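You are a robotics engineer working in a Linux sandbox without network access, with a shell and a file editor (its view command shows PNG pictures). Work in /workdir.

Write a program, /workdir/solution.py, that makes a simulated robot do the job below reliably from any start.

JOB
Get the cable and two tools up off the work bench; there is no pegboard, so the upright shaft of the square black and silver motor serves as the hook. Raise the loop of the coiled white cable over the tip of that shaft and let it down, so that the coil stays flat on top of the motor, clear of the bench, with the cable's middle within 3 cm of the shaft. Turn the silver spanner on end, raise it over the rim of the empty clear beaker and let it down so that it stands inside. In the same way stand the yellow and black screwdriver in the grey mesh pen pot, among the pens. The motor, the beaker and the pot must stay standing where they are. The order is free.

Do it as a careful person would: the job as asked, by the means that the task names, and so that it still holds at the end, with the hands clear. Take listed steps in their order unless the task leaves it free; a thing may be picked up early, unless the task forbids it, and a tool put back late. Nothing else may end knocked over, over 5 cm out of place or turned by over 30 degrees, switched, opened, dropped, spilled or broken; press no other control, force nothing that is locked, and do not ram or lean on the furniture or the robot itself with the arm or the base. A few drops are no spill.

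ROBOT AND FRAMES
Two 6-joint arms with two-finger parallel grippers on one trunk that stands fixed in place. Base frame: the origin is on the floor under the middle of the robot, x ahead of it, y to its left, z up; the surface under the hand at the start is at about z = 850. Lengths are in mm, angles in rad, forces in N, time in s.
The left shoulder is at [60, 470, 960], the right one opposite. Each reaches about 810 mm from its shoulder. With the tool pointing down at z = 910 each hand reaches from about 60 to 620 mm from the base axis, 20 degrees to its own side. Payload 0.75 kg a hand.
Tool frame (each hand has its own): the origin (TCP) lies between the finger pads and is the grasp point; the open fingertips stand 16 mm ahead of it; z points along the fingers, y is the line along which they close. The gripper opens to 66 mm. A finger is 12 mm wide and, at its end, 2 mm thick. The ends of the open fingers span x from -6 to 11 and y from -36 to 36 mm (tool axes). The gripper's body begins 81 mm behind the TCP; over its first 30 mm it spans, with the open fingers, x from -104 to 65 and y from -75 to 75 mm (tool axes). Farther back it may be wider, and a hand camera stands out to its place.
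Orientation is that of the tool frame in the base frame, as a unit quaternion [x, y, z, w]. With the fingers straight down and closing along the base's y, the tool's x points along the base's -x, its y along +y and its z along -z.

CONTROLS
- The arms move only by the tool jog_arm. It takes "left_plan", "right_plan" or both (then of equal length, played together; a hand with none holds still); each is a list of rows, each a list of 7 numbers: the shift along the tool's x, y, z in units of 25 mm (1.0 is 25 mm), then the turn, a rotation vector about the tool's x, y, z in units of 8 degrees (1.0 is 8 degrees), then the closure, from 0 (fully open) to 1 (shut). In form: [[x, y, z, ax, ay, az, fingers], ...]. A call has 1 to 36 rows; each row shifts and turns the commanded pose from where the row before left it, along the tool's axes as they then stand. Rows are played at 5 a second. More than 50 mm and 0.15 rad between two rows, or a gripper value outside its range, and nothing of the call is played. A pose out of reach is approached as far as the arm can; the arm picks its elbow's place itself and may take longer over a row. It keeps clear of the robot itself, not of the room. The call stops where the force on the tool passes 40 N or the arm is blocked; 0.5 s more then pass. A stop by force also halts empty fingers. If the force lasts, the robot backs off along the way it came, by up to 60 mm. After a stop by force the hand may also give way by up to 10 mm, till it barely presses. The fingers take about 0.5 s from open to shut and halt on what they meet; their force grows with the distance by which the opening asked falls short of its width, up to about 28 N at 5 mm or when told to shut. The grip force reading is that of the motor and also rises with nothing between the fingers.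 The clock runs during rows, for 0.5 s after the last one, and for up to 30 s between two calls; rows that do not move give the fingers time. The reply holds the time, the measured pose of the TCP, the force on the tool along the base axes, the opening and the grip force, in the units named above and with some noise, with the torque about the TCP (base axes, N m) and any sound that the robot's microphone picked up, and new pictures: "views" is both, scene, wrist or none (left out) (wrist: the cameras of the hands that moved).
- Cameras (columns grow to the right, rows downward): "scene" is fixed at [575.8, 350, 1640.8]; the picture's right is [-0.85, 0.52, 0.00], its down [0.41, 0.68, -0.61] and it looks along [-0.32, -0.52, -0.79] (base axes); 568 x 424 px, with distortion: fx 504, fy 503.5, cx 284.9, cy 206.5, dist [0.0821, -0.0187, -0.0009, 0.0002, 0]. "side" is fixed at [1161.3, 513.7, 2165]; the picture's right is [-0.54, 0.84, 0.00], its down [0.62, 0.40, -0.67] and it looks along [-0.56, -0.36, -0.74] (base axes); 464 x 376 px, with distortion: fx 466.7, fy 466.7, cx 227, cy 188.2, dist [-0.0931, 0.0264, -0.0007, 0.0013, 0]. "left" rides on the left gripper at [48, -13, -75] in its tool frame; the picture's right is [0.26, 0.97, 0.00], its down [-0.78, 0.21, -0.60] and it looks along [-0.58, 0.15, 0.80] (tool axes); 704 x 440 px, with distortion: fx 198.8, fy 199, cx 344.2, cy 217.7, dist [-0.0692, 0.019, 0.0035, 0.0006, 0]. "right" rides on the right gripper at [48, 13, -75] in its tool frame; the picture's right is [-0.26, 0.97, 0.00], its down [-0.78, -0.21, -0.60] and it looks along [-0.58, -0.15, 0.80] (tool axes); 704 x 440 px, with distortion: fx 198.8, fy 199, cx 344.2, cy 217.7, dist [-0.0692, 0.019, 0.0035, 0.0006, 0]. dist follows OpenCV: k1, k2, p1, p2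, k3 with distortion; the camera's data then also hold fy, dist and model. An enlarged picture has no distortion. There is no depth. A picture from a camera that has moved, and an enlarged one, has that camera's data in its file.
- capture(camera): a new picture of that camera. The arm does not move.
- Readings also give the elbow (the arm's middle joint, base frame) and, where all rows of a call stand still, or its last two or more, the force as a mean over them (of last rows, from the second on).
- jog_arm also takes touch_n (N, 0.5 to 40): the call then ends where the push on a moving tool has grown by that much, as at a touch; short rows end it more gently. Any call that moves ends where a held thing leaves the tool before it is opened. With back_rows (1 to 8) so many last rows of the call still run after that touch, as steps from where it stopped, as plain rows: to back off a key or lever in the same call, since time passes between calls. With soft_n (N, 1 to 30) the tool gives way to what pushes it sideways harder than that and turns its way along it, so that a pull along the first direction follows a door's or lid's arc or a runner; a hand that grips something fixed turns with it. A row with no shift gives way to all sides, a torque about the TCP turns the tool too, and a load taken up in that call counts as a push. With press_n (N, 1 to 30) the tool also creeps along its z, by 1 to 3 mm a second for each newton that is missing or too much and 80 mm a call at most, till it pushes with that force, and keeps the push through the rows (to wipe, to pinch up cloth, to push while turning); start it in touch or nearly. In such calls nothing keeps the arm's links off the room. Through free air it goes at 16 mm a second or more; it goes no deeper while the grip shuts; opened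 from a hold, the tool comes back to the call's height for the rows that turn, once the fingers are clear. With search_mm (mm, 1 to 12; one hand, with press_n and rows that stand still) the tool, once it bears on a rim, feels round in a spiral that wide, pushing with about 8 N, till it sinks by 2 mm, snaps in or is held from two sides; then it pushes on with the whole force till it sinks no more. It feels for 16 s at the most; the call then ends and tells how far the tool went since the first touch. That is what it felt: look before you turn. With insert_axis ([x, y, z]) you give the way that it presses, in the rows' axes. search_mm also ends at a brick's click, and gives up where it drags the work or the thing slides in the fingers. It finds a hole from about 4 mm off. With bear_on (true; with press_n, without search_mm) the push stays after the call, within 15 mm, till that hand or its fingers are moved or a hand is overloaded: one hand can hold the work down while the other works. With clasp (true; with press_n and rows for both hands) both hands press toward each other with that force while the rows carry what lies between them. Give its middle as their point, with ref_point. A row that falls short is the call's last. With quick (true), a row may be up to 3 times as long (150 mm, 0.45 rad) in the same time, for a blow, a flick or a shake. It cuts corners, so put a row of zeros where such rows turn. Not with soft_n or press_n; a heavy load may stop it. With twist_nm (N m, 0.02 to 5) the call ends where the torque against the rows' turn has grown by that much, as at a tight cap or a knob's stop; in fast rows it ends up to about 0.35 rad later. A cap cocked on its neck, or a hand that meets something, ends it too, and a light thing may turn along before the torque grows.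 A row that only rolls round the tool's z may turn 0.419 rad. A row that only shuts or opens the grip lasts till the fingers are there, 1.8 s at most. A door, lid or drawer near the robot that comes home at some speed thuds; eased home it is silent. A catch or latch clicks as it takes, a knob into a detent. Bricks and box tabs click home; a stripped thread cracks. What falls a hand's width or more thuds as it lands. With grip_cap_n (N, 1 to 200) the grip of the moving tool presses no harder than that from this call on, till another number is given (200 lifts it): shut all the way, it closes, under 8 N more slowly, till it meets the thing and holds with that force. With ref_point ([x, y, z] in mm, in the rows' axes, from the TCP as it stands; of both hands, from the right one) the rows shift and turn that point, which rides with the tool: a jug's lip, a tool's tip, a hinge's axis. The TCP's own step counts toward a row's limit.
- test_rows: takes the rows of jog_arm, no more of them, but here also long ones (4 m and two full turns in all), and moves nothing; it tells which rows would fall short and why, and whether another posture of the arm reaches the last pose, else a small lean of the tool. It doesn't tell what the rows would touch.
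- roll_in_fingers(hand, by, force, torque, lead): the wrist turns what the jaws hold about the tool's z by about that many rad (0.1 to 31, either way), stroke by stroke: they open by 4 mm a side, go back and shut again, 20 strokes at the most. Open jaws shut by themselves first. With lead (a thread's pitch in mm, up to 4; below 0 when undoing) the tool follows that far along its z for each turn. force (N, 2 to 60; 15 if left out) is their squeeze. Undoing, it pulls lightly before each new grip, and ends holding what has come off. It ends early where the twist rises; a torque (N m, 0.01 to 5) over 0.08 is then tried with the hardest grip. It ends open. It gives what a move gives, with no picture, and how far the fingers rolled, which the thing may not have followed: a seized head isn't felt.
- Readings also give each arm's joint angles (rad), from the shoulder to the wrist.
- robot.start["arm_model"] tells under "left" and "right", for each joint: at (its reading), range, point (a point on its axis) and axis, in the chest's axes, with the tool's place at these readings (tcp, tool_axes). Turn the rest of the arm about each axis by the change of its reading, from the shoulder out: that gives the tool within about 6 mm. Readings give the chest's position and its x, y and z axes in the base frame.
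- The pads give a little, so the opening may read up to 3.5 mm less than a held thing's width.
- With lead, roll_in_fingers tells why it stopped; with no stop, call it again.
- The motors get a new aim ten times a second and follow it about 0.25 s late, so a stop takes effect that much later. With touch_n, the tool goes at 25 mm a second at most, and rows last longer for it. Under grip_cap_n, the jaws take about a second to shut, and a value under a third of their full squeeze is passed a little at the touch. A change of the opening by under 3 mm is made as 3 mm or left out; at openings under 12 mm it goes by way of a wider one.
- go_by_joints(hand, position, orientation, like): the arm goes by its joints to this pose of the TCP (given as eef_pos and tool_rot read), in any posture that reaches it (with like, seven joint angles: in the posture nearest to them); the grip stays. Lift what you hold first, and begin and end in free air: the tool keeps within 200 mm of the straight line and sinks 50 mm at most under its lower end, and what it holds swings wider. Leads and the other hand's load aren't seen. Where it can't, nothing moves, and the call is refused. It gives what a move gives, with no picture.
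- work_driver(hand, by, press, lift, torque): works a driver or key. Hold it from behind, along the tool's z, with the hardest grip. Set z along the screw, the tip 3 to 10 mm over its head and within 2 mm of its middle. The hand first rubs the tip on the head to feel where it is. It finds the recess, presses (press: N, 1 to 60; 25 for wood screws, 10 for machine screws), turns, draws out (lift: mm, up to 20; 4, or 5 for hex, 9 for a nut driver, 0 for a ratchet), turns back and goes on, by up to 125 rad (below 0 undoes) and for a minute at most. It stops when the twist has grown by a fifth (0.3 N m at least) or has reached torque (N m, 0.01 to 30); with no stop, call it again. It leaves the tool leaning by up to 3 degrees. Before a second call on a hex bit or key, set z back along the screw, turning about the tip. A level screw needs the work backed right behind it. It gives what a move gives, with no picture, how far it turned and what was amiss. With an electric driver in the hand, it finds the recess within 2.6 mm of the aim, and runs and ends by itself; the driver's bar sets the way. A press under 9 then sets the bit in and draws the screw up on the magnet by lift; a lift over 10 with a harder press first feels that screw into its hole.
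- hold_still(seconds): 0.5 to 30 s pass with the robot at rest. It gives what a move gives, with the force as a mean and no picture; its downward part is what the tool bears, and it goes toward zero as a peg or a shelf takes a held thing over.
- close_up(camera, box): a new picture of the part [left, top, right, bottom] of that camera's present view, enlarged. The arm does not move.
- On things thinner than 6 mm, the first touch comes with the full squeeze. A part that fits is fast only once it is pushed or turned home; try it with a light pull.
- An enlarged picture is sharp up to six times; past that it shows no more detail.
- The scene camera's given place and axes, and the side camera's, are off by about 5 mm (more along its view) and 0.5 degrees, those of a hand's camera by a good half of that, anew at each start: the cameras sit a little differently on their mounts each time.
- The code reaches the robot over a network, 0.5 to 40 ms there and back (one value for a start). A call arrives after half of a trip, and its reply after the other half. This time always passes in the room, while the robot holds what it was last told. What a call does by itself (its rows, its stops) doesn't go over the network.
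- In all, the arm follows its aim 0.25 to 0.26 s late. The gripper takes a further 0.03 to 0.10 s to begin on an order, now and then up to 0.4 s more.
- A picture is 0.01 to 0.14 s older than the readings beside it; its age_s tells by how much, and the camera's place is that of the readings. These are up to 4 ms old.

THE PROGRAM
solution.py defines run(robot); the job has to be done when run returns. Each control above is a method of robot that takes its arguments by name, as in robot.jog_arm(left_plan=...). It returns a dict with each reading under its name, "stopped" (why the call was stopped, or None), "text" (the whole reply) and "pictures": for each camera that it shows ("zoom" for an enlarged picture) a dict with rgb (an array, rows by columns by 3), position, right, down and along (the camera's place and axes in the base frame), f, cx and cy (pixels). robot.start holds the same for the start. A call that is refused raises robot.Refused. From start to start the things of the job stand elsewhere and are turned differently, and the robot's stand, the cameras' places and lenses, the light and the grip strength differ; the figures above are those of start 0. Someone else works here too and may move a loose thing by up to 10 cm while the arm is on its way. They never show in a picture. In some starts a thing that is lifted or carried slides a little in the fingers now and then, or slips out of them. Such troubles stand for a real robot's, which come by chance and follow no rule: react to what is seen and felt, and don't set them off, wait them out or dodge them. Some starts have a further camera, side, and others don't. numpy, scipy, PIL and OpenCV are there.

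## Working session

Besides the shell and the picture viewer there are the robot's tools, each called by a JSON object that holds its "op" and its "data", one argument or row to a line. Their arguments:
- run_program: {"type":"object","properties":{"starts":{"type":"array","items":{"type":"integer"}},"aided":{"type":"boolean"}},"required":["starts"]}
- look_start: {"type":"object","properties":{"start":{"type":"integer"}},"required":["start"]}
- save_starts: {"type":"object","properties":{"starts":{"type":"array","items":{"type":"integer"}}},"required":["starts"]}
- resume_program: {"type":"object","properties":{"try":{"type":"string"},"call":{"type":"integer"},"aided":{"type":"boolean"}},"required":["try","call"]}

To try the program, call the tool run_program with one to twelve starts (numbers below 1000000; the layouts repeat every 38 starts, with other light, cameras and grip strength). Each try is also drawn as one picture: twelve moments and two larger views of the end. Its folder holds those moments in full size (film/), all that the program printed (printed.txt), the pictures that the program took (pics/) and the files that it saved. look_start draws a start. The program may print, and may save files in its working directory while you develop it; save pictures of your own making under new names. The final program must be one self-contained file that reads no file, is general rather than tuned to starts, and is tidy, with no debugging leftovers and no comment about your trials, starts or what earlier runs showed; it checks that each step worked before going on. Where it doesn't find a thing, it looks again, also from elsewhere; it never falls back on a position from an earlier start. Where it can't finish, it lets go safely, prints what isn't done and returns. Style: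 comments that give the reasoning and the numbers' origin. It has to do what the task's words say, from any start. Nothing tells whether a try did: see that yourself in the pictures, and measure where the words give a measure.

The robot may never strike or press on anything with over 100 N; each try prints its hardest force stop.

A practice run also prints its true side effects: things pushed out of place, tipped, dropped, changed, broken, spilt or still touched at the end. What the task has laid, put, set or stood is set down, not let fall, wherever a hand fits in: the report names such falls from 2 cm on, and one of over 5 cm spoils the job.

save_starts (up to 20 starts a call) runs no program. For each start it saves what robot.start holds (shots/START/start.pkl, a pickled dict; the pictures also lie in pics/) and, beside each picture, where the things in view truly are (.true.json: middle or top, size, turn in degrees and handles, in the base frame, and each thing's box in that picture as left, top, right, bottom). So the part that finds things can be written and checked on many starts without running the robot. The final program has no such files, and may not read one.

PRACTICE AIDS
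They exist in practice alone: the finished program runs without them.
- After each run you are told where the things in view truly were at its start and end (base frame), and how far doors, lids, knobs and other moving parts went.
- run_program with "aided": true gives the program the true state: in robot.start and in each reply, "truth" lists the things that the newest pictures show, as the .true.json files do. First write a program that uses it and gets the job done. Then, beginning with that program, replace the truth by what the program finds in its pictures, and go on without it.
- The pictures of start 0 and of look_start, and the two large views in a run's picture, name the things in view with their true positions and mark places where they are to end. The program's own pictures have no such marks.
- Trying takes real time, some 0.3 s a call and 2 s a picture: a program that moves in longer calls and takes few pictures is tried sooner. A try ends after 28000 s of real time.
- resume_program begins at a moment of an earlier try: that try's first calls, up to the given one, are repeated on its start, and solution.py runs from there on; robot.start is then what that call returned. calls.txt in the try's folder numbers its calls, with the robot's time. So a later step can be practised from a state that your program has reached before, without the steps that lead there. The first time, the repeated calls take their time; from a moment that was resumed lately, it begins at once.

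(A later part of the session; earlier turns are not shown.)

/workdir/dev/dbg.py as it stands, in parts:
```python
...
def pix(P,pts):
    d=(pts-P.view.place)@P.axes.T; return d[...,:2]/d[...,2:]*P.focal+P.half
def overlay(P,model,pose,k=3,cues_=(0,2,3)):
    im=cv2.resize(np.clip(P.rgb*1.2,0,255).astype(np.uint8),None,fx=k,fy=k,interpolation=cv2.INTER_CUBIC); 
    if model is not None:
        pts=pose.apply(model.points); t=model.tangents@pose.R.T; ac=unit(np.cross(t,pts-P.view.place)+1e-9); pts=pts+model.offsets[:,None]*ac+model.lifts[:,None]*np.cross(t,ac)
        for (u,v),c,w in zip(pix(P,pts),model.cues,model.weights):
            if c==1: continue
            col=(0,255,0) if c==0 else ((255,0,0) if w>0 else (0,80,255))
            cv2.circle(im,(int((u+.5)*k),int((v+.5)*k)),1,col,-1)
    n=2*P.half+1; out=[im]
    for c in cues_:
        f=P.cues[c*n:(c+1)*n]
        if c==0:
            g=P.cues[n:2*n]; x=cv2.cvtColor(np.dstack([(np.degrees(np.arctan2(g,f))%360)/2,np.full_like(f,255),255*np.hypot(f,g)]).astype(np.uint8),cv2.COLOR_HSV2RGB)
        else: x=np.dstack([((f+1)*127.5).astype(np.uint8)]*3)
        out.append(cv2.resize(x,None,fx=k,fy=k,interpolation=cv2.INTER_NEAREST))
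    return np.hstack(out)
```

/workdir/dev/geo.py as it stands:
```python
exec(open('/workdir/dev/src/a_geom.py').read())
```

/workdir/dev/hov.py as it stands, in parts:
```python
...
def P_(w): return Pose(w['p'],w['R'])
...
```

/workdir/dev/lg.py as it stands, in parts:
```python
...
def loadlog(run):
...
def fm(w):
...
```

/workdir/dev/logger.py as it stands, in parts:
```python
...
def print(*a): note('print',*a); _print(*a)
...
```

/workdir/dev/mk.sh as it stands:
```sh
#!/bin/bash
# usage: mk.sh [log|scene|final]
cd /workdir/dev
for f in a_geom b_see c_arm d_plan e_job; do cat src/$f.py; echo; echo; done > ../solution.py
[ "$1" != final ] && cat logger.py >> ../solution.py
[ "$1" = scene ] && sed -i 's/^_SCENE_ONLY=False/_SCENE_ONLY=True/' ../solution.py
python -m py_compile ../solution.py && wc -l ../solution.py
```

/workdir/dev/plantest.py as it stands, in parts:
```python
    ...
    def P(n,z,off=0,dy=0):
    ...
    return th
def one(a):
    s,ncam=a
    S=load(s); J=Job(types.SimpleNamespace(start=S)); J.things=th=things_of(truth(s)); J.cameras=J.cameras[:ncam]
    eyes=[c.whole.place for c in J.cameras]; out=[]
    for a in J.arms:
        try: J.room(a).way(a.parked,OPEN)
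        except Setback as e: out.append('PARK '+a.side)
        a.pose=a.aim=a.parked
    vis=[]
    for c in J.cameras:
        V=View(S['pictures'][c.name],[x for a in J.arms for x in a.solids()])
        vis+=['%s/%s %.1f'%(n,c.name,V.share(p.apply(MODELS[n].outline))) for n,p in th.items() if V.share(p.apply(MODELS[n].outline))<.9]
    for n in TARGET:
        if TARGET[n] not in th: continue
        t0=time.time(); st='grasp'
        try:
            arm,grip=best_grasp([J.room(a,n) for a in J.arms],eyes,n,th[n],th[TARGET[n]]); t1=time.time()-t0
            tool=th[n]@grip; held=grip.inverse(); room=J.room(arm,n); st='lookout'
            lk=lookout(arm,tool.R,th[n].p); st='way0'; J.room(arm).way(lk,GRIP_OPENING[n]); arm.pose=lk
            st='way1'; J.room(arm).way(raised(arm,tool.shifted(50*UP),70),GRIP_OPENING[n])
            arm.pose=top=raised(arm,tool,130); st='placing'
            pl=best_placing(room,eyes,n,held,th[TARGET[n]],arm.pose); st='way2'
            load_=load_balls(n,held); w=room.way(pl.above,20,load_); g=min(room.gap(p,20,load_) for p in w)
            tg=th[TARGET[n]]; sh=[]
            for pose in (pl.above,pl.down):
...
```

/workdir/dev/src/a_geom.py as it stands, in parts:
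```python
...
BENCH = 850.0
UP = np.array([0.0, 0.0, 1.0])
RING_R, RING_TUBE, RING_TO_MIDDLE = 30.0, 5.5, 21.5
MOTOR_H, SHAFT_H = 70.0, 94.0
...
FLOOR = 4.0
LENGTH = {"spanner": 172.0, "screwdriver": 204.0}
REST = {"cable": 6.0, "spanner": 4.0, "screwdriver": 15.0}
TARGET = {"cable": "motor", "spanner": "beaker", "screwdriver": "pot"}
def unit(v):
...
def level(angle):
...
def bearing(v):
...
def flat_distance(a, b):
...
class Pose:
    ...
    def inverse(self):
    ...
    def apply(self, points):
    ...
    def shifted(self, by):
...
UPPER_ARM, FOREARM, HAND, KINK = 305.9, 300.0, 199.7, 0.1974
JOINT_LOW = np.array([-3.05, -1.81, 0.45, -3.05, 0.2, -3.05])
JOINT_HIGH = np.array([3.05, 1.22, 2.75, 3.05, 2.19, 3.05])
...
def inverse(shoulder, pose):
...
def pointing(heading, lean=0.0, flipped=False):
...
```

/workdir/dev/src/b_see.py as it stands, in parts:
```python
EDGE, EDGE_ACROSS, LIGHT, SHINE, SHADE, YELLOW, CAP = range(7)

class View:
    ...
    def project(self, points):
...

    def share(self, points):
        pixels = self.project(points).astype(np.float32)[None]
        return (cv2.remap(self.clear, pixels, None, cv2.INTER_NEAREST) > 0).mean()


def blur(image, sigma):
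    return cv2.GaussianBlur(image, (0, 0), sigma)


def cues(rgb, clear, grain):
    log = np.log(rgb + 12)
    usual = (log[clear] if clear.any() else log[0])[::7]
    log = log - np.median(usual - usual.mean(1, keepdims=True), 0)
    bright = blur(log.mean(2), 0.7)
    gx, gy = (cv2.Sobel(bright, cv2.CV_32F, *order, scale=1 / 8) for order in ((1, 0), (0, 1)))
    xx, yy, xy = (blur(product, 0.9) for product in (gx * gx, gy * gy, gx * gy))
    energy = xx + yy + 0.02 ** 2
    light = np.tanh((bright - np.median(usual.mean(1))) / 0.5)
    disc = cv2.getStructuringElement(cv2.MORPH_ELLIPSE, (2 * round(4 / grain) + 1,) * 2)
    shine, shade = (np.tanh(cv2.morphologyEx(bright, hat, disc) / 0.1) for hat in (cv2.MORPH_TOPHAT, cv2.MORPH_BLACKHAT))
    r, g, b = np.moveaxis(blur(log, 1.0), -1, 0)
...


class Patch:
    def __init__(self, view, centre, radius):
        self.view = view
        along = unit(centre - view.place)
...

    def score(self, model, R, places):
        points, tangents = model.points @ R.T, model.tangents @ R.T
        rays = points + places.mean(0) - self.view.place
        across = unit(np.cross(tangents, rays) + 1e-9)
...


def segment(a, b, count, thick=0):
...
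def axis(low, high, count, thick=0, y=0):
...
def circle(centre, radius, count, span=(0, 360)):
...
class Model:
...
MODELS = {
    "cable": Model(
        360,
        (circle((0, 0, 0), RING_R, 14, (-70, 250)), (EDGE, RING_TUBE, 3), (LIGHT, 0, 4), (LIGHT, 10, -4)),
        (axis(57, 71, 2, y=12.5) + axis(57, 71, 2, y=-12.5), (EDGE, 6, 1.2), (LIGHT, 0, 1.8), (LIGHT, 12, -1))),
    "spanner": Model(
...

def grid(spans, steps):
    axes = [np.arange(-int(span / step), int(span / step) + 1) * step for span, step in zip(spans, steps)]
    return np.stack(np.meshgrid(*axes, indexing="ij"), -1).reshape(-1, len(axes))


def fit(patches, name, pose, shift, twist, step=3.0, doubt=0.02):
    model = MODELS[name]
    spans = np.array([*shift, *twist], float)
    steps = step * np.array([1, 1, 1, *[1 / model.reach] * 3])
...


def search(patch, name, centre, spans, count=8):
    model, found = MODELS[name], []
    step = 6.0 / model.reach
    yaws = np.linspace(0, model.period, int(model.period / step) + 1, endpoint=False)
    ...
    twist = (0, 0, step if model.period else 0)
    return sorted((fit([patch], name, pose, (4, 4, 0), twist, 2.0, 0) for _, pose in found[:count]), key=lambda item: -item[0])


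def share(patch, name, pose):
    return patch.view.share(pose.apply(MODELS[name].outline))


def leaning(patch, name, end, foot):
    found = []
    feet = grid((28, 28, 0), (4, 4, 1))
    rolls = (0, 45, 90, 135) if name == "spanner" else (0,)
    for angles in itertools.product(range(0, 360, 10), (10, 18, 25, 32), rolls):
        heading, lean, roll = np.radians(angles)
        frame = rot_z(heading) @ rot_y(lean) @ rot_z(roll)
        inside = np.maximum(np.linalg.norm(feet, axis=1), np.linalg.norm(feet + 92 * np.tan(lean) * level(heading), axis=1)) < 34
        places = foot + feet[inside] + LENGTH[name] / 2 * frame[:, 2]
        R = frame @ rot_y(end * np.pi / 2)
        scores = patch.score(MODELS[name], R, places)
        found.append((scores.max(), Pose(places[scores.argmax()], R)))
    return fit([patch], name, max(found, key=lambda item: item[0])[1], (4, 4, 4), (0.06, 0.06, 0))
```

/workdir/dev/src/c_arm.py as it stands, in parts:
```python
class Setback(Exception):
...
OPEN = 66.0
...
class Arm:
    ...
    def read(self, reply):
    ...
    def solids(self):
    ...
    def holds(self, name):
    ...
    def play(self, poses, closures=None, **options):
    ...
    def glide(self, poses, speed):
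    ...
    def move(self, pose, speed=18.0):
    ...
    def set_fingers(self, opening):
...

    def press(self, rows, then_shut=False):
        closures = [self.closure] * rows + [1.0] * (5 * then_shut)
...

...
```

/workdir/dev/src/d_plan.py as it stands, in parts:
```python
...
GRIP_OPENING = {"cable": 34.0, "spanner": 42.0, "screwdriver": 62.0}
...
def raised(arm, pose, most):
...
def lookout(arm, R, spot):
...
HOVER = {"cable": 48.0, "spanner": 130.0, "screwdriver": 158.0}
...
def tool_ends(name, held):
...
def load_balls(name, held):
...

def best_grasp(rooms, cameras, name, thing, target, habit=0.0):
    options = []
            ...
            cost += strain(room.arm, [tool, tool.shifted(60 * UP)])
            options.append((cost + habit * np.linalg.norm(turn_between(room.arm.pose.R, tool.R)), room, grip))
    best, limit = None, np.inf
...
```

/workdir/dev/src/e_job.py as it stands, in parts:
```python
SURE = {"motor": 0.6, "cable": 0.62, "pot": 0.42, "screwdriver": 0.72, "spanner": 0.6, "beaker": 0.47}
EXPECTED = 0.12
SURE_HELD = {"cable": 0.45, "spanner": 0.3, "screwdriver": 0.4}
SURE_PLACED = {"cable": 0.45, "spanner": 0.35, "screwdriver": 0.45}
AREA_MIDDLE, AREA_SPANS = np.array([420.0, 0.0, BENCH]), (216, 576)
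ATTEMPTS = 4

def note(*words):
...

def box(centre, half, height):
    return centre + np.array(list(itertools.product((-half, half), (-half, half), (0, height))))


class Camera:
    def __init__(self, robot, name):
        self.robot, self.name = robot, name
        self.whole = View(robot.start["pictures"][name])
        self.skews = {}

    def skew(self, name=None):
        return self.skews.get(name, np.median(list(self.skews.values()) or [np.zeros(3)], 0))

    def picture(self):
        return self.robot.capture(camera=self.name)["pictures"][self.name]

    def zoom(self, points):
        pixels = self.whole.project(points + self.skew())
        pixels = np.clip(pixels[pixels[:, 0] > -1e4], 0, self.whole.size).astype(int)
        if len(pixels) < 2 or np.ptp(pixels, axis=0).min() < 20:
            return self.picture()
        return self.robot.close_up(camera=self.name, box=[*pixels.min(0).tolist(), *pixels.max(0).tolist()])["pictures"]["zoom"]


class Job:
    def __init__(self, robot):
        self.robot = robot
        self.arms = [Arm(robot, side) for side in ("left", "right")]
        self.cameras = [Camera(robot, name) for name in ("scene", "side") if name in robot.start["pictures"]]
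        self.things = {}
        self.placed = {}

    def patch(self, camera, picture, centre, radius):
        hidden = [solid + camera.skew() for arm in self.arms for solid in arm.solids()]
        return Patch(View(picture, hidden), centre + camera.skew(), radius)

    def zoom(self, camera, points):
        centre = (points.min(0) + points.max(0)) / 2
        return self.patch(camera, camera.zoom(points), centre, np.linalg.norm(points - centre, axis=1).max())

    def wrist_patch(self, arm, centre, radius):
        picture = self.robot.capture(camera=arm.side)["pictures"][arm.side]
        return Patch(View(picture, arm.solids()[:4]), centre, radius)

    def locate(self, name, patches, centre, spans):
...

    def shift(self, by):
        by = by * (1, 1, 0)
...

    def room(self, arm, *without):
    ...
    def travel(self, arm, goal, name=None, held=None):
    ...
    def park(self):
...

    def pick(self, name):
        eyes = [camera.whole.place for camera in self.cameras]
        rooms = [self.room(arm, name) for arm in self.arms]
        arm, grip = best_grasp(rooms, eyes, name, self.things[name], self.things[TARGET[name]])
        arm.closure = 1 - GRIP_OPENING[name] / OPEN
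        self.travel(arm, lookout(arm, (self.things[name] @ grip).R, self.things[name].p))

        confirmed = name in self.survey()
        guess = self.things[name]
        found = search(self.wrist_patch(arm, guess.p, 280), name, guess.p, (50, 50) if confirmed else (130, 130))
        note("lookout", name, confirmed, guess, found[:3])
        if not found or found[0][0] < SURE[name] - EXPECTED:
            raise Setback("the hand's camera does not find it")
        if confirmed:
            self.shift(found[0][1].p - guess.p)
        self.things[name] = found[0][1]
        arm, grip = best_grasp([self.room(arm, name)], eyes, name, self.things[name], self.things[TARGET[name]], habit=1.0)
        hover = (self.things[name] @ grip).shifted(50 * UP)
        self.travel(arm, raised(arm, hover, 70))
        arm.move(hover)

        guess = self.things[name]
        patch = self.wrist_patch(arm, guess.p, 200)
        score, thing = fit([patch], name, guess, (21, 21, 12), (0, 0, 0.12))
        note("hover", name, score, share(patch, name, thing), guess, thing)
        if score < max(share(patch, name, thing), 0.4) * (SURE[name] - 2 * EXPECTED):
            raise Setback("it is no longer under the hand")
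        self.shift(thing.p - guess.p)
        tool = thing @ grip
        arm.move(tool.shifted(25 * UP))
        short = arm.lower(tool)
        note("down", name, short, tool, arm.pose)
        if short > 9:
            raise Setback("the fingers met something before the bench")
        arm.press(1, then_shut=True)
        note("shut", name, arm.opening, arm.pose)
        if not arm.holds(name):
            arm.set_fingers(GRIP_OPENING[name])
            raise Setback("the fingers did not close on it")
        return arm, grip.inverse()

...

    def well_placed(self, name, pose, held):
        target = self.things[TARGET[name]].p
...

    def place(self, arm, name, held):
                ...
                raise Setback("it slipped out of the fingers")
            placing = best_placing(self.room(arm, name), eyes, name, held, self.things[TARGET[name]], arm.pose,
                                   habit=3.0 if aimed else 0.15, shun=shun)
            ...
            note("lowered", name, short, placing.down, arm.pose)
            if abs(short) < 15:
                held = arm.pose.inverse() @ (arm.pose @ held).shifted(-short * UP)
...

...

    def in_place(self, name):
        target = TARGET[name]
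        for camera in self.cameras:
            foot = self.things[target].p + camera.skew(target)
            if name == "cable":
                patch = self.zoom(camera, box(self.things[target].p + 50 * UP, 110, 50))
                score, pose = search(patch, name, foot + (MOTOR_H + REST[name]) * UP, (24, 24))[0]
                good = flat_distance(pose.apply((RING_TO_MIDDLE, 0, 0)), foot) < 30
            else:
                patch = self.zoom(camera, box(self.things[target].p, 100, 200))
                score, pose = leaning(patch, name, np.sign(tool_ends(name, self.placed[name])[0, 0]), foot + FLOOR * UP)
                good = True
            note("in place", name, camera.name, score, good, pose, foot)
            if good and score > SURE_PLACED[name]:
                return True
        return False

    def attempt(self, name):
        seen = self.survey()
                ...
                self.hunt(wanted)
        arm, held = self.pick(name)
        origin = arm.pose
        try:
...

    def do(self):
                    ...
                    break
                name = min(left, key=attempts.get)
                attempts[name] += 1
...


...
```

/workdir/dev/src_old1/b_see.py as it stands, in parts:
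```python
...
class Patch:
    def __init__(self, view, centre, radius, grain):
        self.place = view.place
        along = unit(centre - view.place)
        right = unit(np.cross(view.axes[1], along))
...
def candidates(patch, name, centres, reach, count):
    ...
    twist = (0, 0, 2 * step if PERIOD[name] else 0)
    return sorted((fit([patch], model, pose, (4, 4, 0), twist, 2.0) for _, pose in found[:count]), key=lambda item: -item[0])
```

```bash
cd /workdir/dev; python - <<'E'
s=open('src/b_see.py').read()
s=s.replace('EDGE, EDGE_ACROSS, LIGHT, SHINE, SHADE, YELLOW, CAP = range(7)','EDGE, EDGE_ACROSS, LIGHT, SHINE, SHADE, YELLOW, CAP, NEW = range(8)')
a=s.index('def cues('); b=s.index('    def score(self')
s=s[:a]+'''def cues(log, earlier, clear, grain):
    usual = (log[clear] if clear.any() else log[0])[::7]
    bright = edged = blur(log.mean(2), 0.7)
    new = np.zeros_like(bright)
    if earlier is not None:
        change = blur(log - earlier, 0.8)
        change -= cv2.medianBlur(np.clip(128.5 + 200 * change, 0, 255).astype(np.uint8), 61) / np.float32(200) - 0.64
        edged = change.mean(2)
        new = np.clip((np.sqrt((change ** 2).mean(2)) - 0.03) / 0.15, 0, 1)
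    gx, gy = (cv2.Sobel(edged, cv2.CV_32F, *order, scale=1 / 8) for order in ((1, 0), (0, 1)))
    xx, yy, xy = (blur(product, 0.9) for product in (gx * gx, gy * gy, gx * gy))
    energy = xx + yy + 0.02 ** 2
    light = np.tanh((bright - np.median(usual.mean(1))) / 0.5)
    disc = cv2.getStructuringElement(cv2.MORPH_ELLIPSE, (2 * round(4 / grain) + 1,) * 2)
    shine, shade = (np.tanh(cv2.morphologyEx(bright, hat, disc) / 0.1) for hat in (cv2.MORPH_TOPHAT, cv2.MORPH_BLACKHAT))
    r, g, b = np.moveaxis(blur(log, 1.0) - np.median(usual - usual.mean(1, keepdims=True), 0), -1, 0)
    yellow = np.clip((g - b - np.abs(r - g - 0.1) - 0.1) / 0.25, 0, 1)
    cap = np.clip((np.maximum(r - np.maximum(g, b), b - r) - 0.15) / 0.25, 0, 1)
    return (xx - yy) / energy, 2 * xy / energy, light, shine, shade, yellow, cap, new


class Patch:
    def __init__(self, view, centre, radius, earlier=None):
        self.view, self.place = view, view.place
        along = unit(centre - view.place)
        right = unit(np.cross(view.axes[1], along))
        self.axes = np.array([right, np.cross(along, right), along])
        distance = np.linalg.norm(centre - view.place)
        grain = np.clip(distance / view.focal[0], 1.0, 1.8)
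        self.focal, self.half = distance / grain, int(radius / grain)
        steps = np.arange(-self.half, self.half + 1) / self.focal
        rays = along + steps[None, :, None] * right + steps[:, None, None] * self.axes[1]

        def resample(source):
            pixels = source.project(source.place + rays).astype(np.float32)
            shrink = source.focal[0] / self.focal
            rgb = blur(source.rgb, 0.4 * shrink) if shrink > 1.3 else source.rgb
            rgb = cv2.remap(rgb, pixels, None, cv2.INTER_LINEAR, borderMode=cv2.BORDER_REPLICATE)
            clear = cv2.erode(cv2.remap(source.clear, pixels, None, cv2.INTER_NEAREST), np.ones((5, 5), np.uint8))
            return np.log(rgb + np.float32(12)), clear > 0

        self.log, clear = resample(view)
        earlier, was_clear = resample(earlier) if earlier else (None, True)
        clear &= was_clear
        clear[[0, -1]] = clear[:, [0, -1]] = False
        self.cues = np.concatenate([cue * clear for cue in cues(self.log, earlier, clear, grain)]).astype(np.float32)

'''+s[b:]
s=s.replace('self.view, self.place = view, view.place','self.view = view')
s=s.replace('''

def grid(''','''

RAISED = {
    "cable": MODELS["cable"],
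    "spanner": Model(
        360,
        (segment((-52, 7, 0), (60, 5.2, 0), 7) + segment((-52, -7, 0), (60, -5.2, 0), 7), (EDGE, 1, 3)),
        (axis(-52, 60, 10), (NEW, 0, 4), (NEW, 13, -3)),
        (circle((75.5, 0, 1), 8.5, 8), (NEW, 0, 1.5)),
        (circle((-72, 0, 0), 11.5, 3, (50, 145)) + circle((-72, 0, 0), 11.5, 3, (-145, -50)), (NEW, 0, 1.5)),
        (axis(-110, -98, 3) + axis(98, 110, 3), (NEW, 0, -3))),
    "screwdriver": Model(
        360,
        (axis(-96, -88, 2, 13), (YELLOW, 6, 2), (YELLOW, 23, -2)),
        (axis(-6, 6, 2, 13), (YELLOW, 7, 3), (YELLOW, 21, -2)),
        (axis(-50, -35, 2, 16), (YELLOW, 0, -1)),
        (axis(30, 98, 8), (EDGE, 2, 2.5), (NEW, 0, 2.5), (NEW, 8, -2), (YELLOW, 0, -2)),
        (axis(110, 122, 3), (NEW, 0, -1))),
}


def grid(''',1)
s=s.replace('''def fit(patches, name, pose, shift, twist, step=3.0, doubt=0.02):
    model = MODELS[name]
''','''def fit(patches, model, pose, shift, twist, step=3.0, doubt=0.02):
''')
s=s.replace('''def search(patch, name, centre, spans, count=8):
    model, found = MODELS[name], []
''','''def search(patch, model, centre, spans, count=8):
    found = []
''').replace('fit([patch], name, pose, (4','fit([patch], model, pose, (4')
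s=s.replace('''def share(patch, name, pose):
    return patch.view.share(pose.apply(MODELS[name].outline))''','''def share(patch, model, pose):
    return patch.view.share(pose.apply(model.outline))''')
s=s.replace('patch.score(MODELS[name], R, places)','patch.score(RAISED[name], R, places)').replace('fit([patch], name, max(','fit([patch], RAISED[name], max(').replace('(10, 18, 25, 32)','(10, 18, 25, 31, 36)')
open('src/b_see.py','w').write(s)

s=open('src/a_geom.py').read()
s=s.replace('[-3.05, -1.81, 0.45,','[-3.05, -1.81, 0.65,')
open('src/a_geom.py','w').write(s)

s=open('src/c_arm.py').read()
a=s.index('    def press(')
s=s[:a]+'''    def press(self, rows, closure):
        self.play([self.aim] * rows, [closure] * rows, press_n=3, insert_axis=(-UP @ self.aim.R).tolist())

    def lower(self, pose):
        for _ in range(12):
            height = self.pose.p[2]
            rows = int(np.clip((height - pose.p[2]) / 1.5 + 4, 6, 16))
            self.press(rows, self.closure)
            if height - self.pose.p[2] < 0.2 * rows or self.pose.p[2] < pose.p[2] - 25:
                break
            if self.pose.p[2] > pose.p[2] + 20 and flat_distance(self.pose.p, pose.p) > 4:
                self.glide([pose.shifted((self.pose.p - pose.p) * UP)], 18)
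        return self.pose.p[2] - pose.p[2]
'''
open('src/c_arm.py','w').write(s)

s=open('src/d_plan.py').read()
s=s.replace('def best_grasp(rooms, cameras, name, thing, target, habit=0.0):','def best_grasp(rooms, cameras, name, thing, target, tried, habit=0.0):')
s=s.replace('''            options.append((cost + habit''','''            cost += sum(side == room.arm.side and np.allclose(grip.R, old.R) for side, old in tried)
            options.append((cost + habit''')
open('src/d_plan.py','w').write(s)
s=open('plantest.py').read()
s=s.replace("th[n],th[TARGET[n]]); t1","th[n],th[TARGET[n]],[]); t1")
open('plantest.py','w').write(s)

s=open('src/e_job.py').read()
s=s.replace('''def box(centre, half, height):
    return centre + np.array(list(itertools.product((-half, half), (-half, half), (0, height))))
''','''def discs(centre, *sizes):
    return np.array([centre + radius * level(a) + height * UP for radius, height in sizes for a in np.arange(12) * np.pi / 6])
''')
a=s.index('class Camera'); b=s.index('    def shift(self')
s=s[:a]+'''class Camera:
    def __init__(self, robot, name):
        self.robot, self.name = robot, name
        self.whole = View(robot.start["pictures"][name])
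        self.skews = {}
        self.backdrops = {}

    def skew(self, name=None):
        return self.skews.get(name, np.median(list(self.skews.values()) or [np.zeros(3)], 0))

    def frame(self, points):
        pixels = self.whole.project(points + self.skew())
        pixels = np.clip(pixels[pixels[:, 0] > -1e4], 0, self.whole.size).astype(int)
        if len(pixels) > 1 and np.ptp(pixels, axis=0).min() > 20:
            return [*pixels.min(0).tolist(), *pixels.max(0).tolist()]

    def picture(self, box=None):
        if box:
            return self.robot.close_up(camera=self.name, box=box)["pictures"]["zoom"]
        return self.robot.capture(camera=self.name)["pictures"][self.name]


class Job:
    def __init__(self, robot):
        self.robot = robot
        self.arms = [Arm(robot, side) for side in ("left", "right")]
        self.cameras = [Camera(robot, name) for name in ("scene", "side") if name in robot.start["pictures"]]
        self.eyes = [camera.whole.place for camera in self.cameras]
        self.things = {}
        self.placed = {}
        self.tried = {name: [] for name in TARGET}

    def view(self, camera, picture, also_hidden=()):
        hidden = [solid for arm in self.arms for solid in arm.solids()] + list(also_hidden)
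        return View(picture, [solid + camera.skew() for solid in hidden])

    def wrist_patch(self, arm, centre, radius):
        picture = self.robot.capture(camera=arm.side)["pictures"][arm.side]
        return Patch(View(picture, arm.solids()[:4]), centre, radius)

    def locate(self, name, patches, centre, spans, refine=True):
        known, model = self.things.get(name), MODELS[name]
        guesses = [known] if known else []
        centre = np.array([*centre[:2], BENCH + REST.get(name, 0)])
        for camera, patch in patches.items():
            found = search(patch, model, centre + camera.skew(name), spans)[:2]
            guesses += [pose.shifted(-camera.skew(name)) for score, pose in found if score > SURE[name] - 0.05]
        options = []
        for guess in guesses:
            support, sightings = EXPECTED * (guess is known), {}
            for camera, patch in patches.items():
                window = 8 if guess is known and name in camera.skews else 25 if camera.skews else 45
                twist = (0, 0, 0.1 if model.period else 0)
                score, pose = fit([patch], model, guess.shifted(camera.skew(name)), (window, window, 0), twist)
                visible = share(patch, model, pose)
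                note("locate", name, camera.name, guess is known, score, visible, pose)
                support += score - SURE[name] * visible
                if score > (max(visible, 0.4) * (SURE[name] - EXPECTED) if guess is known else SURE[name]):
                    sightings[camera] = pose
            if sightings:
                options.append((support, guess, sightings))
        if not options:
            return False
        _, guess, sightings = max(options, key=lambda option: option[0])
        if refine or guess is not known:
            place = np.mean([pose.p - camera.skew(name) for camera, pose in sightings.items()], 0)
            self.things[name] = Pose(place, next(iter(sightings.values())).R)
            for camera, pose in sightings.items():
                camera.skews[name] = pose.p - place
        return True

    def survey(self, pictures=None):
        patches = {camera: Patch(self.view(camera, pictures[camera.name] if pictures else camera.picture()),
                                 AREA_MIDDLE + 40 * UP, 700) for camera in self.cameras}
        finished = [*self.placed, *(TARGET[name] for name in self.placed)]
        return [name for name in SURE if name not in finished
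                and (name in self.things and self.locate(name, patches, self.things[name].p, (110, 110))
                     or self.locate(name, patches, AREA_MIDDLE, AREA_SPANS))]

    def hunt(self, name):
        for y in (0, -350, 350):
            spot = AREA_MIDDLE + (0, y, 0)
            views = {camera: self.view(camera, camera.picture(camera.frame(discs(spot, (300, 0))))) for camera in self.cameras}
            if self.locate(name, {camera: Patch(view, spot, 400) for camera, view in views.items()}, spot, (216, 216)):
                return
        for arm, y in itertools.product(self.arms, (60, 330)):
            spot = np.array([400, np.sign(arm.shoulder[1]) * y, BENCH + REST.get(name, 0)])
            self.travel(arm, lookout(arm, pointing(bearing(spot - arm.shoulder), 0.5), spot))
            if name in self.survey():
                return self.park()
            found = search(self.wrist_patch(arm, spot, 400), MODELS[name], spot, (216, 216))
            self.park()
            if found and found[0][0] > SURE[name]:
                self.things[name] = found[0][1]
                return
        raise Setback(f"the {name} is nowhere to be seen")

    def surroundings(self, name):
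        top = BENCH + HOVER[name] + LENGTH.get(name, MOTOR_H) + 25
        centre = self.things[TARGET[name]].p
        return centre + (top - BENCH) / 3 * UP, discs(centre, (130, 0), (130, 95), (90, top - BENCH))

    def take_backdrops(self, name):
        target, patches = TARGET[name], {}
        centre, points = self.surroundings(name)
        balls = load_balls(name, self.things[name])
        ghost = [discs(ball[:3], (ball[3] + 8, 0), (ball[3], ball[3])) for ball in balls]
        for camera in self.cameras:
            box = camera.frame(points)
            picture = camera.picture(box)
            camera.backdrops[name] = box, self.view(camera, picture, ghost)
            patches[camera] = Patch(self.view(camera, picture), centre, 280)
        if not self.locate(target, patches, self.things[target].p, (110, 110)):
            raise Setback(f"a closer look does not show the {target}")

'''+s[b:]
a=s.index('    def pick('); b=s.index('    def well_placed')
s=s[:a]+'''    def pick(self, name):
        def choose(arms, habit):
            return best_grasp([self.room(arm, name) for arm in arms], self.eyes, name, self.things[name],
                              self.things[TARGET[name]], self.tried[name], habit)

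        model = MODELS[name]
        arm, grip = choose(self.arms, 0.0)
        arm.closure = 1 - GRIP_OPENING[name] / OPEN
        self.travel(arm, lookout(arm, (self.things[name] @ grip).R, self.things[name].p))

        confirmed = name in self.survey()
        guess = self.things[name]
        found = search(self.wrist_patch(arm, guess.p, 280), model, guess.p, (45, 45) if confirmed else (130, 130))
        note("lookout", name, confirmed, guess, found[:3])
        if not found or found[0][0] < SURE_NEAR[name]:
            raise Setback(f"the hand's camera does not find the {name}")
        if confirmed:
            self.shift(found[0][1].p - guess.p)
        self.things[name] = guess = found[0][1]
        arm, grip = choose([arm], 1.0)
        hover = (guess @ grip).shifted(50 * UP)
        self.travel(arm, raised(arm, hover, 70))
        arm.move(hover)

        patch = self.wrist_patch(arm, guess.p, 220)
        score, thing = fit([patch], model, guess, (100, 100, 0), (0, 0, 0.3), doubt=0.1)
        note("hover", name, score, share(patch, model, thing), guess, thing)
        if flat_distance(thing.p, guess.p) > 25 or score < max(share(patch, model, thing), 0.4) * SURE_NEAR[name]:
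            raise Setback(f"the {name} is no longer under the hand")
        self.shift(thing.p - guess.p)
        self.tried[name].append((arm.side, grip))
        tool = thing @ grip
        arm.move(tool.shifted(20 * UP))
        short = arm.lower(tool)
        note("down", name, short, tool, arm.pose)
        if short > 14:
            raise Setback(f"the fingers met something above the {name}")
        arm.press(6, 1.0)
        note("shut", name, arm.opening, arm.pose)
        if not arm.holds(name):
            arm.set_fingers(GRIP_OPENING[name])
            raise Setback(f"the fingers did not close on the {name}")
        return arm, grip.inverse()

    def changes(self, camera, name):
        box, backdrop = camera.backdrops[name]
        view, centre = self.view(camera, camera.picture(box)), self.surroundings(name)[0]
        return Patch(view, centre, 280), Patch(view, centre, 280, backdrop)

    def sight(self, arm, name, held, resting):
        target, model, load = TARGET[name], RAISED[name], arm.pose @ held
        patches = {camera: self.changes(camera, name) for camera in self.cameras}
        if not self.locate(target, {camera: plain for camera, (plain, _) in patches.items()}, self.things[target].p, (110, 110), False):
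            return None
        note("state", name, load, [camera.skew(target) for camera in self.cameras], [camera.skew() for camera in self.cameras], self.things[target], resting)
        for camera, (_, patch) in patches.items():
            patch.view.place = patch.view.place - camera.skew(target)
        views = [patch for camera, (_, patch) in patches.items() if target in camera.skews and share(patch, model, load) > 0.4]
        if not views:
            return None
        height = 20 if len(views) > 1 and not resting else 0
        score, seen = fit(views, model, load, (32, 32, height), (0.18, 0.18, 0.3 * (name == "cable")), 4.0)
        visible = sum(share(patch, model, seen) for patch in views)
        note("sight", name, score, visible, len(views), load, seen, self.things[target])
        if score < SURE_HELD[name] * visible:
            return None
        astray = ((seen @ held.inverse()).p - arm.pose.p) * (1, 1, 0)
        self.shift(-astray)
        return arm.pose.inverse() @ seen.shifted(-astray)

'''+s[b:]
s=s.replace('''        eyes = [camera.whole.place for camera in self.cameras]
        shun''','''        shun''').replace('self.room(arm, name), eyes, name, held','self.room(arm, name), self.eyes, name, held')
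s=s.replace('abs(short) < 15','abs(short) < 22')
a=s.index('    def in_place'); b=s.index('    def attempt')
s=s[:a]+'''    def in_place(self, name):
        target = TARGET[name]
        for camera in self.cameras:
            patch = self.changes(camera, name)[1]
            foot = self.things[target].p + camera.skew(target)
            if name == "cable":
                score, pose = search(patch, RAISED[name], foot + (MOTOR_H + REST[name]) * UP, (24, 24))[0]
                good = flat_distance(pose.apply((RING_TO_MIDDLE, 0, 0)), foot) < 30
            else:
                score, pose = leaning(patch, name, np.sign(tool_ends(name, self.placed[name])[0, 0]), foot + FLOOR * UP)
                good = True
            note("in place", name, camera.name, score, good, pose, foot)
            if good and score > SURE_PLACED[name]:
                return True
        return False

'''+s[b:]
s=s.replace('''        arm, held = self.pick(name)
''','''        self.take_backdrops(name)
        arm, held = self.pick(name)
''')
s=s.replace('name = min(left, key=attempts.get)','name = min(left, key=lambda name: attempts[name] // 3)')
s=s.replace('SURE_HELD =','SURE_NEAR = {"cable": 0.62, "spanner": 0.33, "screwdriver": 0.6}\nSURE_HELD =')
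s=s.replace('ATTEMPTS = 4','ATTEMPTS = 3')
open('src/e_job.py','w').write(s)
E
time python plantest.py 2 'range(38)' | cut -c1-210
```

```text
 0 ca r c 2.4 ln-32/  0 gap30/23/ 0 lk173 up130 v9,9/9,7 0s | sp r c 2.1 ln  0/  0 gap17/30/17 lk176 up130 v8,9/9,8 0s | sc l c 1.8 ln -9/ 18 gap17/17/18 lk174 up130 v9,9/9,9 1s 
 1 ca r c 1.6 ln-12/  0 gap30/28/ 0 lk175 up130 v8,9/8,6 1s | sp r c 1.1 ln  9/  0 gap30/30/25 lk175 up130 v9,9/9,8 0s | sc l c 1.4 ln -9/ 10 gap26/27/20 lk175 up130 v9,9/9,9 1s 
 2 ca l c 1.5 ln-24/  0 gap27/27/ 0 lk174 up130 v8,9/8,9 0s | sp r c 2.5 ln  0/  0 gap21/30/17 lk176 up130 v8,9/9,8 0s | sc l c 2.7 ln  0/  0 gap17/30/15 lk176 up130 v9,9/9,8 0s 
 3 ca r c 1.5 ln-38/  0 gap30/18/ 0 lk172 up130 v7,9/7,9 0s | sp r c 0.5 ln 29/  0 gap28/30/27 lk173 up130 v9,9/9,9 0s | sc l c 3.1 ln -9/-10 gap20/30/14 lk175 up130 v9,9/9,9 1s 
 4 ca r c 1.3 ln-12/  0 gap30/27/ 0 lk175 up130 v9,9/8,7 0s | sp r c 0.6 ln  9/  0 gap21/30/25 lk175 up130 v8,9/8,8 0s | sc l c 8.9 ln  0/  0 gap17/30/ 7 lk176 up130 v7,9/7,9 1s 
 5 ca r c 1.3 ln-12/  0 gap30/27/ 0 lk175 up130 v8,9/7,7 0s | sp r c 0.5 ln 20/  0 gap25/30/26 lk175 up130 v9,9/9,9 0s | sc l c 1.9 ln  0/-10 gap21/30/17 lk175 up130 v9,9/9,8 0s 
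 6 ca r c 1.4 ln  0/  0 gap26/29/ 0 lk176 up130 v8,9/8,6 0s | sp r c 0.8 ln  9/  0 gap30/30/25 lk175 up130 v9,9/9,9 0s | sc l c 5.6 ln  0/  0 gap16/30/ 8 lk176 up130 v7,9/7,9 1s 
 7 ca r c 1.3 ln-32/  0 gap30/29/ 0 lk173 up130 v8,9/7,7 0s | sp r c 0.7 ln 20/  0 gap30/30/26 lk175 up130 v9,9/9,9 0s | sc l c 1.9 ln  0/-10 gap24/29/18 lk175 up130 v9,9/9,9 1s 
 8 ca l c 1.3 ln-12/  0 gap30/28/ 0 lk175 up130 v8,9/8,7 1s | sp r c 1.0 ln  9/  0 gap25/30/25 lk175 up130 v9,9/9,9 0s | sc l c 2.3 ln  0/-10 gap21/30/17 lk175 up130 v9,9/9,9 0s 
 9 ca r c 1.8 ln-24/  0 gap30/29/ 0 lk174 up130 v7,9/6,6 1s | sp r c 1.9 ln  0/  0 gap17/30/17 lk176 up130 v9,9/9,9 0s | sc l c 2.4 ln -9/ 10 gap24/30/17 lk175 up130 v9,9/9,9 1s 
10 ca r c 1.6 ln-12/  0 gap30/29/ 0 lk175 up130 v8,9/8,6 1s | sp r c 1.8 ln  0/  0 gap17/30/17 lk176 up130 v8,9/7,8 0s | sc l c 2.8 ln  0/  0 gap12/30/14 lk176 up130 v9,9/9,9 0s 
11 ca r c 1.5 ln-24/  0 gap30/26/ 0 lk174 up130 v9,9/8,7 0s | sp r c 0.9 ln  9/  0 gap30/30/25 lk175 up130 v9,9/9,9 0s | sc l c 3.2 ln  0/  0 gap12/29/15 lk176 up130 v8,9/9,9 0s 
12 ca r c 1.5 ln  0/  0 gap30/27/ 0 lk176 up130 v8,9/8,6 1s | sp r c 2.5 ln  0/  0 gap17/30/17 lk176 up130 v9,9/9,9 0s | sc l c 1.8 ln  9/ -9 gap29/30/20 lk175 up130 v9,9/9,9 1s spanner/side 0.3 beaker/side 0.0
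13 ca l c 1.8 ln-32/  0 gap30/26/ 0 lk173 up130 v9,9/9,9 0s | sp r c 0.8 ln  9/  0 gap30/30/25 lk175 up130 v9,9/9,9 0s | sc l c 1.4 ln  9/ -9 gap30/30/20 lk175 up130 v9,9/9,9 1s 
14 ca l c 1.8 ln-38/  0 gap30/28/ 0 lk172 up130 v8,9/7,6 0s | sp r c 1.0 ln  9/  0 gap30/30/25 lk175 up130 v9,9/9,9 0s | sc l c 1.8 ln  9/  0 gap30/30/18 lk175 up130 v9,9/9,9 1s 
15 ca r c 2.6 ln-12/  0 gap26/26/ 0 lk175 up130 v8,9/8,7 1s | sp r c 0.9 ln  9/  0 gap30/30/25 lk175 up130 v9,9/9,9 0s | sc l c 4.7 ln  0/  0 gap17/29/17 lk176 up130 v9,9/9,8 0s 
16 ca r c 1.8 ln-32/  0 gap30/27/ 0 lk173 up130 v9,9/9,8 0s | sp r c 0.8 ln  9/  0 gap30/30/25 lk175 up130 v9,9/9,9 0s | sc l c 1.4 ln  9/ 10 gap30/30/20 lk175 up130 v9,9/9,9 1s 
17 ca r c 1.4 ln-24/  0 gap30/29/ 0 lk174 up130 v8,9/7,7 0s | sp r c 0.8 ln  9/  0 gap30/30/25 lk175 up130 v9,9/9,9 0s | sc l c 2.9 ln  0/  0 gap11/30/15 lk176 up130 v8,9/8,9 0s 
18 ca r c 1.8 ln-38/  0 gap30/15/ 0 lk172 up130 v8,9/8,6 0s | sp r c 0.7 ln  9/  0 gap17/30/25 lk175 up130 v8,9/8,6 0s | sc l c 2.3 ln  0/-10 gap 8/30/17 lk175 up130 v9,9/9,8 1s motor/side 0.0 spanner/side 0.0
19 ca r c 1.2 ln-32/  0 gap30/29/ 0 lk173 up130 v8,9/8,7 0s | sp r c 0.4 ln  9/  0 gap25/30/25 lk175 up130 v9,9/9,9 0s | sc l c 2.3 ln  0/-10 gap30/27/17 lk175 up130 v9,9/9,8 1s 
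20 ca r c 1.8 ln-12/  0 gap30/28/ 0 lk175 up130 v8,9/8,6 1s | sp r c 0.8 ln  9/  0 gap30/30/25 lk175 up130 v9,9/9,9 0s | sc l c 2.2 ln 20/  0 gap30/28/19 lk175 up130 v9,9/9,9 1s 
21 ca r c 1.5 ln  0/  0 gap30/26/ 0 lk176 up130 v8,9/7,6 1s | sp r c 0.4 ln 29/  0 gap17/28/27 lk173 up130 v9,9/9,9 0s | sc l c 4.0 ln  0/ 18 gap14/28/12 lk175 up130 v9,9/9,9 1s 
22 ca l c 2.2 ln-38/  0 gap12/25/ 0 lk172 up130 v9,9/9,7 0s | sp r c 1.9 ln  0/  0 gap17/30/17 lk176 up130 v9,9/9,8 0s | sc l c 2.6 ln  0/  0 gap12/30/15 lk176 up130 v9,9/9,9 0s 
23 ca r c 2.6 ln-12/  0 gap30/26/ 0 lk175 up130 v9,9/8,7 1s | sp r c 0.9 ln  9/  0 gap30/30/25 lk175 up130 v8,9/8,6 0s | sc l c 2.9 ln  0/  0 gap12/30/15 lk176 up130 v9,9/9,9 0s motor/side 0.4 spanner/side 0.5 
24 ca r c 1.5 ln-12/  0 gap30/29/ 0 lk175 up130 v8,9/8,6 1s | sp r c 2.1 ln  0/  0 gap 6/30/17 lk176 up130 v9,9/9,9 0s | sc l c 2.8 ln  9/ 10 gap16/30/16 lk175 up130 v9,9/9,9 1s 
25 ca r c 1.4 ln  0/  0 gap29/28/ 0 lk176 up130 v8,9/8,6 0s | sp r c 2.0 ln  0/  0 gap15/30/17 lk176 up130 v8,9/9,8 0s | sc l c 6.9 ln  0/-10 gap18/30/ 9 lk175 up130 v9,9/9,9 1s 
26 ca r c 2.6 ln-32/  0 gap30/29/ 0 lk173 up130 v8,9/8,6 1s | sp r c 1.7 ln  0/  0 gap17/30/17 lk176 up130 v9,9/9,9 0s | sc l c 2.0 ln  0/-10 gap24/30/17 lk175 up130 v8,9/9,8 1s 
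27 ca r c 2.9 ln-38/  0 gap30/28/ 0 lk172 up130 v8,9/8,7 0s | sp r c 0.9 ln  9/  0 gap30/30/25 lk175 up130 v9,9/9,9 0s | sc l c 4.1 ln  0/-18 gap22/30/12 lk175 up130 v9,9/9,9 1s 
28 ca r c 1.4 ln-24/  0 gap30/29/ 0 lk174 up130 v8,9/8,7 1s | sp r c 0.8 ln  9/  0 gap30/30/25 lk175 up130 v9,9/9,9 0s | sc l c 2.1 ln  0/-10 gap30/30/18 lk175 up130 v9,9/9,8 1s 
29 ca r c 1.5 ln-38/  0 gap30/29/ 0 lk172 up120 v8,9/7,7 0s | sp r c 0.8 ln  9/  0 gap30/30/25 lk175 up130 v9,9/9,8 0s | sc l c 1.9 ln  0/-10 gap30/30/18 lk175 up130 v8,9/9,9 1s 
30 ca r c 1.8 ln-24/  0 gap30/27/ 0 lk174 up130 v7,9/6,6 0s | sp r c 1.2 ln  9/  0 gap30/30/25 lk175 up130 v9,9/9,9 0s | sc l c 2.2 ln  9/  0 gap21/30/18 lk175 up130 v9,9/9,9 1s 
31 ca r c 3.9 ln-38/  0 gap30/28/ 0 lk172 up130 v9,9/9,8 0s | sp r c 0.9 ln  9/  0 gap30/30/25 lk175 up130 v8,9/8,8 0s | sc l c 2.0 ln  9/ -9 gap 8/30/20 lk175 up130 v8,9/9,9 1s 
32 ca r c 2.1 ln  0/  0 gap28/28/ 0 lk176 up130 v8,9/8,6 1s | sp r c 6.0 ln -9/  0 gap 4/30/ 8 lk175 up130 v8,9/8,6 0s | sc l c 2.9 ln  0/  0 gap17/30/15 lk176 up130 v8,9/9,9 0s motor/side 0.7 beaker/side 0.1
33 ca r c 2.7 ln-38/  0 gap23/29/ 0 lk172 up130 v7,9/7,7 0s | sp r c 3.1 ln  0/  0 gap17/30/17 lk176 up130 v7,9/8,7 0s | sc l c 1.9 ln 20/  0 gap29/30/18 lk175 up130 v8,9/7,9 1s motor/side 0.4
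34 ca r c 1.5 ln  0/  0 gap30/27/ 0 lk176 up130 v8,9/8,6 1s | sc l c 5.4 ln  0/  0 gap17/30/13 lk176 up130 v9,9/9,8 1s 
35 ca r c 1.9 ln-32/  0 gap30/25/ 0 lk173 up130 v8,9/8,7 0s | sp r c 1.7 ln  0/  0 gap17/30/17 lk176 up130 v9,9/9,9 0s | sc l c 1.9 ln  9/  0 gap24/30/19 lk175 up130 v9,9/9,9 1s 
36 ca r c 1.3 ln  0/  0 gap30/27/ 0 lk176 up130 v8,9/8,6 1s | sp r c 1.8 ln  0/  0 gap17/30/17 lk176 up130 v7,9/7,8 0s | sc l c 2.3 ln -9/ 18 gap21/30/17 lk174 up130 v8,9/8,7 1s 
37 ca r c 1.4 ln  0/  0 gap30/27/ 0 lk176 up130 v8,9/8,6 1s | sp r c 1.0 ln  9/  0 gap30/30/25 lk175 up130 v9,9/9,9 0s | sc l c 1.9 ln  9/-18 gap25/30/17 lk174 up130 v8,9/9,8 1s 
real	0m29.446s
user	0m57.585s
sys	0m0.196s
```

```bash
cd /workdir/dev; python - <<'E'
s=open('src/a_geom.py').read()
s=s.replace('[-3.05, -1.81, 0.65,','[-3.05, -1.81, 0.55,')
open('src/a_geom.py','w').write(s)
s=open('src/b_see.py').read()
a=s.index('\n    def share(self, points)'); b=s.index('\n\ndef blur')
s=s[:a]+s[b:]
s=s.replace('        self.view = view\n','        self.place = view.place\n')
s=s.replace('self.view.place','self.place')
s=s.replace('''        self.cues = np.concatenate([cue * clear''','''        self.clear = clear.astype(np.float32)
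        self.cues = np.concatenate([cue * clear''')
s=s.replace('''    def score(self, model''','''    def share(self, points):
        seen = (points - self.place) @ self.axes.T
        pixels = self.half + self.focal * seen[:, :2] / np.maximum(seen[:, 2:], 1)
        return float(cv2.remap(self.clear, pixels.astype(np.float32)[None], None, cv2.INTER_NEAREST).mean())

    def score(self, model''')
s=s.replace('patch.view.share','patch.share')
open('src/b_see.py','w').write(s)
s=open('src/e_job.py').read()
s=s.replace('patch.view.place = patch.view.place - camera.skew(target)','patch.place = patch.place - camera.skew(target)')
open('src/e_job.py','w').write(s)
s=open('dbg.py').read()
s=s.replace('P.view.place','P.place').replace('P.rgb*1.2','(np.exp(P.log)-12)*1.2')
open('dbg.py','w').write(s)
s=open('plantest.py').read()
s=s.replace("def one(a):","View.share=lambda self,points:(cv2.remap(self.clear,self.project(points).astype(np.float32)[None],None,cv2.INTER_NEAREST)>0).mean()\ndef one(a):")
open('plantest.py','w').write(s)
E
cat > /tmp/t.py <<'E'
import sys; sys.path.insert(0,'/workdir/dev')
from hov import *
import time
# smoke test of the picture code against a stand-in robot that returns logged pictures
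L=loadlog('006_start2'); S=dict(L[0]['R']); by={e['n']:e for e in L if 'n' in e}
class Rb:
    start=S; Refused=RuntimeError; q=[]
    def capture(s,camera): return by[s.q.pop(0)]['R']
    def close_up(s,camera,box): print(camera,box); return by[s.q.pop(0)]['R']
import m; m.note=lambda *w: w[0]!='locate' and print(*[fm(dict(p=x.p,R=x.R) if isinstance(x,Pose) else x) for x in w])
rb=Rb(); J=Job(rb); t=time.time(); print(J.survey(S['pictures']),time.time()-t)
for a in J.arms: a.read(by[105]['R'])
rb.q=[107,108]; t=time.time(); print(J.survey(),time.time()-t)
rb.q=[107,108]; t=time.time(); J.take_backdrops('spanner'); print(time.time()-t)
arm=J.arms[1]; arm.read(by[125]['R']); w=[e['words'] for e in L if e['name']=='note' and e['words'][:2]==['sight','spanner']][0]
rb.q=[126,127]; t=time.time(); held=J.sight(arm,'spanner',arm.pose.inverse()@P_(w[5]),False); print(time.time()-t)
arm.read(by[149]['R']); J.placed['spanner']=held; rb.q=[151]; t=time.time(); print(J.in_place('spanner'),time.time()-t)
E
python /tmp/t.py; ./mk.sh log
```

```text
['motor', 'cable', 'pot', 'screwdriver', 'spanner', 'beaker'] 14.587578773498535
['motor', 'pot', 'screwdriver', 'spanner', 'beaker'] 6.016403675079346
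scene [208, 190, 382, 424]
1144 ../solution.py
Traceback (most recent call last):
  File "/tmp/t.py", line 14, in <module>
    rb.q=[107,108]; t=time.time(); J.take_backdrops('spanner'); print(time.time()-t)
                                   ~~~~~~~~~~~~~~~~^^^^^^^^^^^
  File "/workdir/tmp/_m2921.py", line 908, in take_backdrops
    picture = camera.picture(box)
  File "/workdir/tmp/_m2921.py", line 817, in picture
    return self.robot.close_up(camera=self.name, box=box)["pictures"]["zoom"]
           ~~~~~~~~~~~~~~~~~~~~~~~~~~~~~~~~~~~~~~~~~~~~~~~~~~~~~~~~~~^^^^^^^^
KeyError: 'zoom'
```

```bash
cd /workdir/dev; sed -i "s/print(camera,box); return by\[s.q.pop(0)\]\['R'\]/print(camera,box); return dict(pictures=dict(zoom=list(by[s.q.pop(0)]['R']['pictures'].values())[0]))/" /tmp/t.py; python /tmp/t.py; wc -l src/*
```

```text
['motor', 'cable', 'pot', 'screwdriver', 'spanner', 'beaker'] 13.462632894515991
['motor', 'pot', 'screwdriver', 'spanner', 'beaker'] 5.745671510696411
scene [208, 190, 382, 424]
side [13, 96, 166, 289]
0.08774018287658691
scene [208, 190, 382, 424]
side [13, 96, 166, 289]
state spanner <541 -163 1069 az2 el78> [[1.9 4.1 0. ] [-1.9 -4.1  0. ]] [[0.9 6.8 0. ] [-0.9 -6.8  0. ]] <532 -165 850 az0 el0> False
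sight spanner 0.60 0.79 1 <541 -163 1069 az2 el78> <543 -136 1069 az50 el76> <532 -165 850 az0 el0>
0.32283711433410645
scene [208, 190, 382, 424]
  170 src/a_geom.py
  271 src/b_see.py
   99 src/c_arm.py
  233 src/d_plan.py
  331 src/e_job.py
 1104 total/workdir/tmp/_m2949.py:263: RuntimeWarning: Mean of empty slice.
  rays = points + places.mean(0) - self.place
numpy/_core/_methods.py:136: RuntimeWarning: invalid value encountered in divide
  ret = um.true_divide(
Traceback (most recent call last):
  File "/tmp/t.py", line 17, in <module>
    arm.read(by[149]['R']); J.placed['spanner']=held; rb.q=[151]; t=time.time(); print(J.in_place('spanner'),time.time()-t)
                                                                                       ~~~~~~~~~~^^^^^^^^^^^
  File "/workdir/tmp/_m2949.py", line 1071, in in_place
    score, pose = leaning(patch, name, np.sign(tool_ends(name, self.placed[name])[0, 0]), foot + FLOOR * UP)
                  ~~~~~~~^^^^^^^^^^^^^^^^^^^^^^^^^^^^^^^^^^^^^^^^^^^^^^^^^^^^^^^^^^^^^^^^^^^^^^^^^^^^^^^^^^^
  File "/workdir/tmp/_m2949.py", line 441, in leaning
    scores = patch.score(RAISED[name], R, places)
  File "/workdir/tmp/_m2949.py", line 276, in score
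    return cv2.remap(self.cues, u, v, cv2.INTER_LINEAR) @ weights.astype(np.float32)
           ~~~~~~~~~^^^^^^^^^^^^^^^^^^^^^^^^^^^^^^^^^^^
cv2.error: OpenCV(4.12.0) /io/opencv/modules/imgproc/src/imgwarp.cpp:1703: error: (-215:Assertion failed) !_map1.empty() in function 'remap'
```

```bash
cd /workdir/dev; python - <<'E'
s=open('src/b_see.py').read()
s=s.replace('feet = grid((28, 28, 0), (4, 4, 1))','feet = grid((32, 32, 0), (4, 4, 1))').replace('axis=1)) < 34','axis=1)) < 38').replace('(10, 18, 25, 31, 36)','(10, 18, 24, 30, 35)')
open('src/b_see.py','w').write(s)
E
python /tmp/t.py | tail -2; ./mk.sh log
```

```text
in place spanner scene 0.67 True <545 -159 936 az-30 el72> [ 534.  -161.2  850. ]
True 0.3485677242279053
1144 ../solution.py
```

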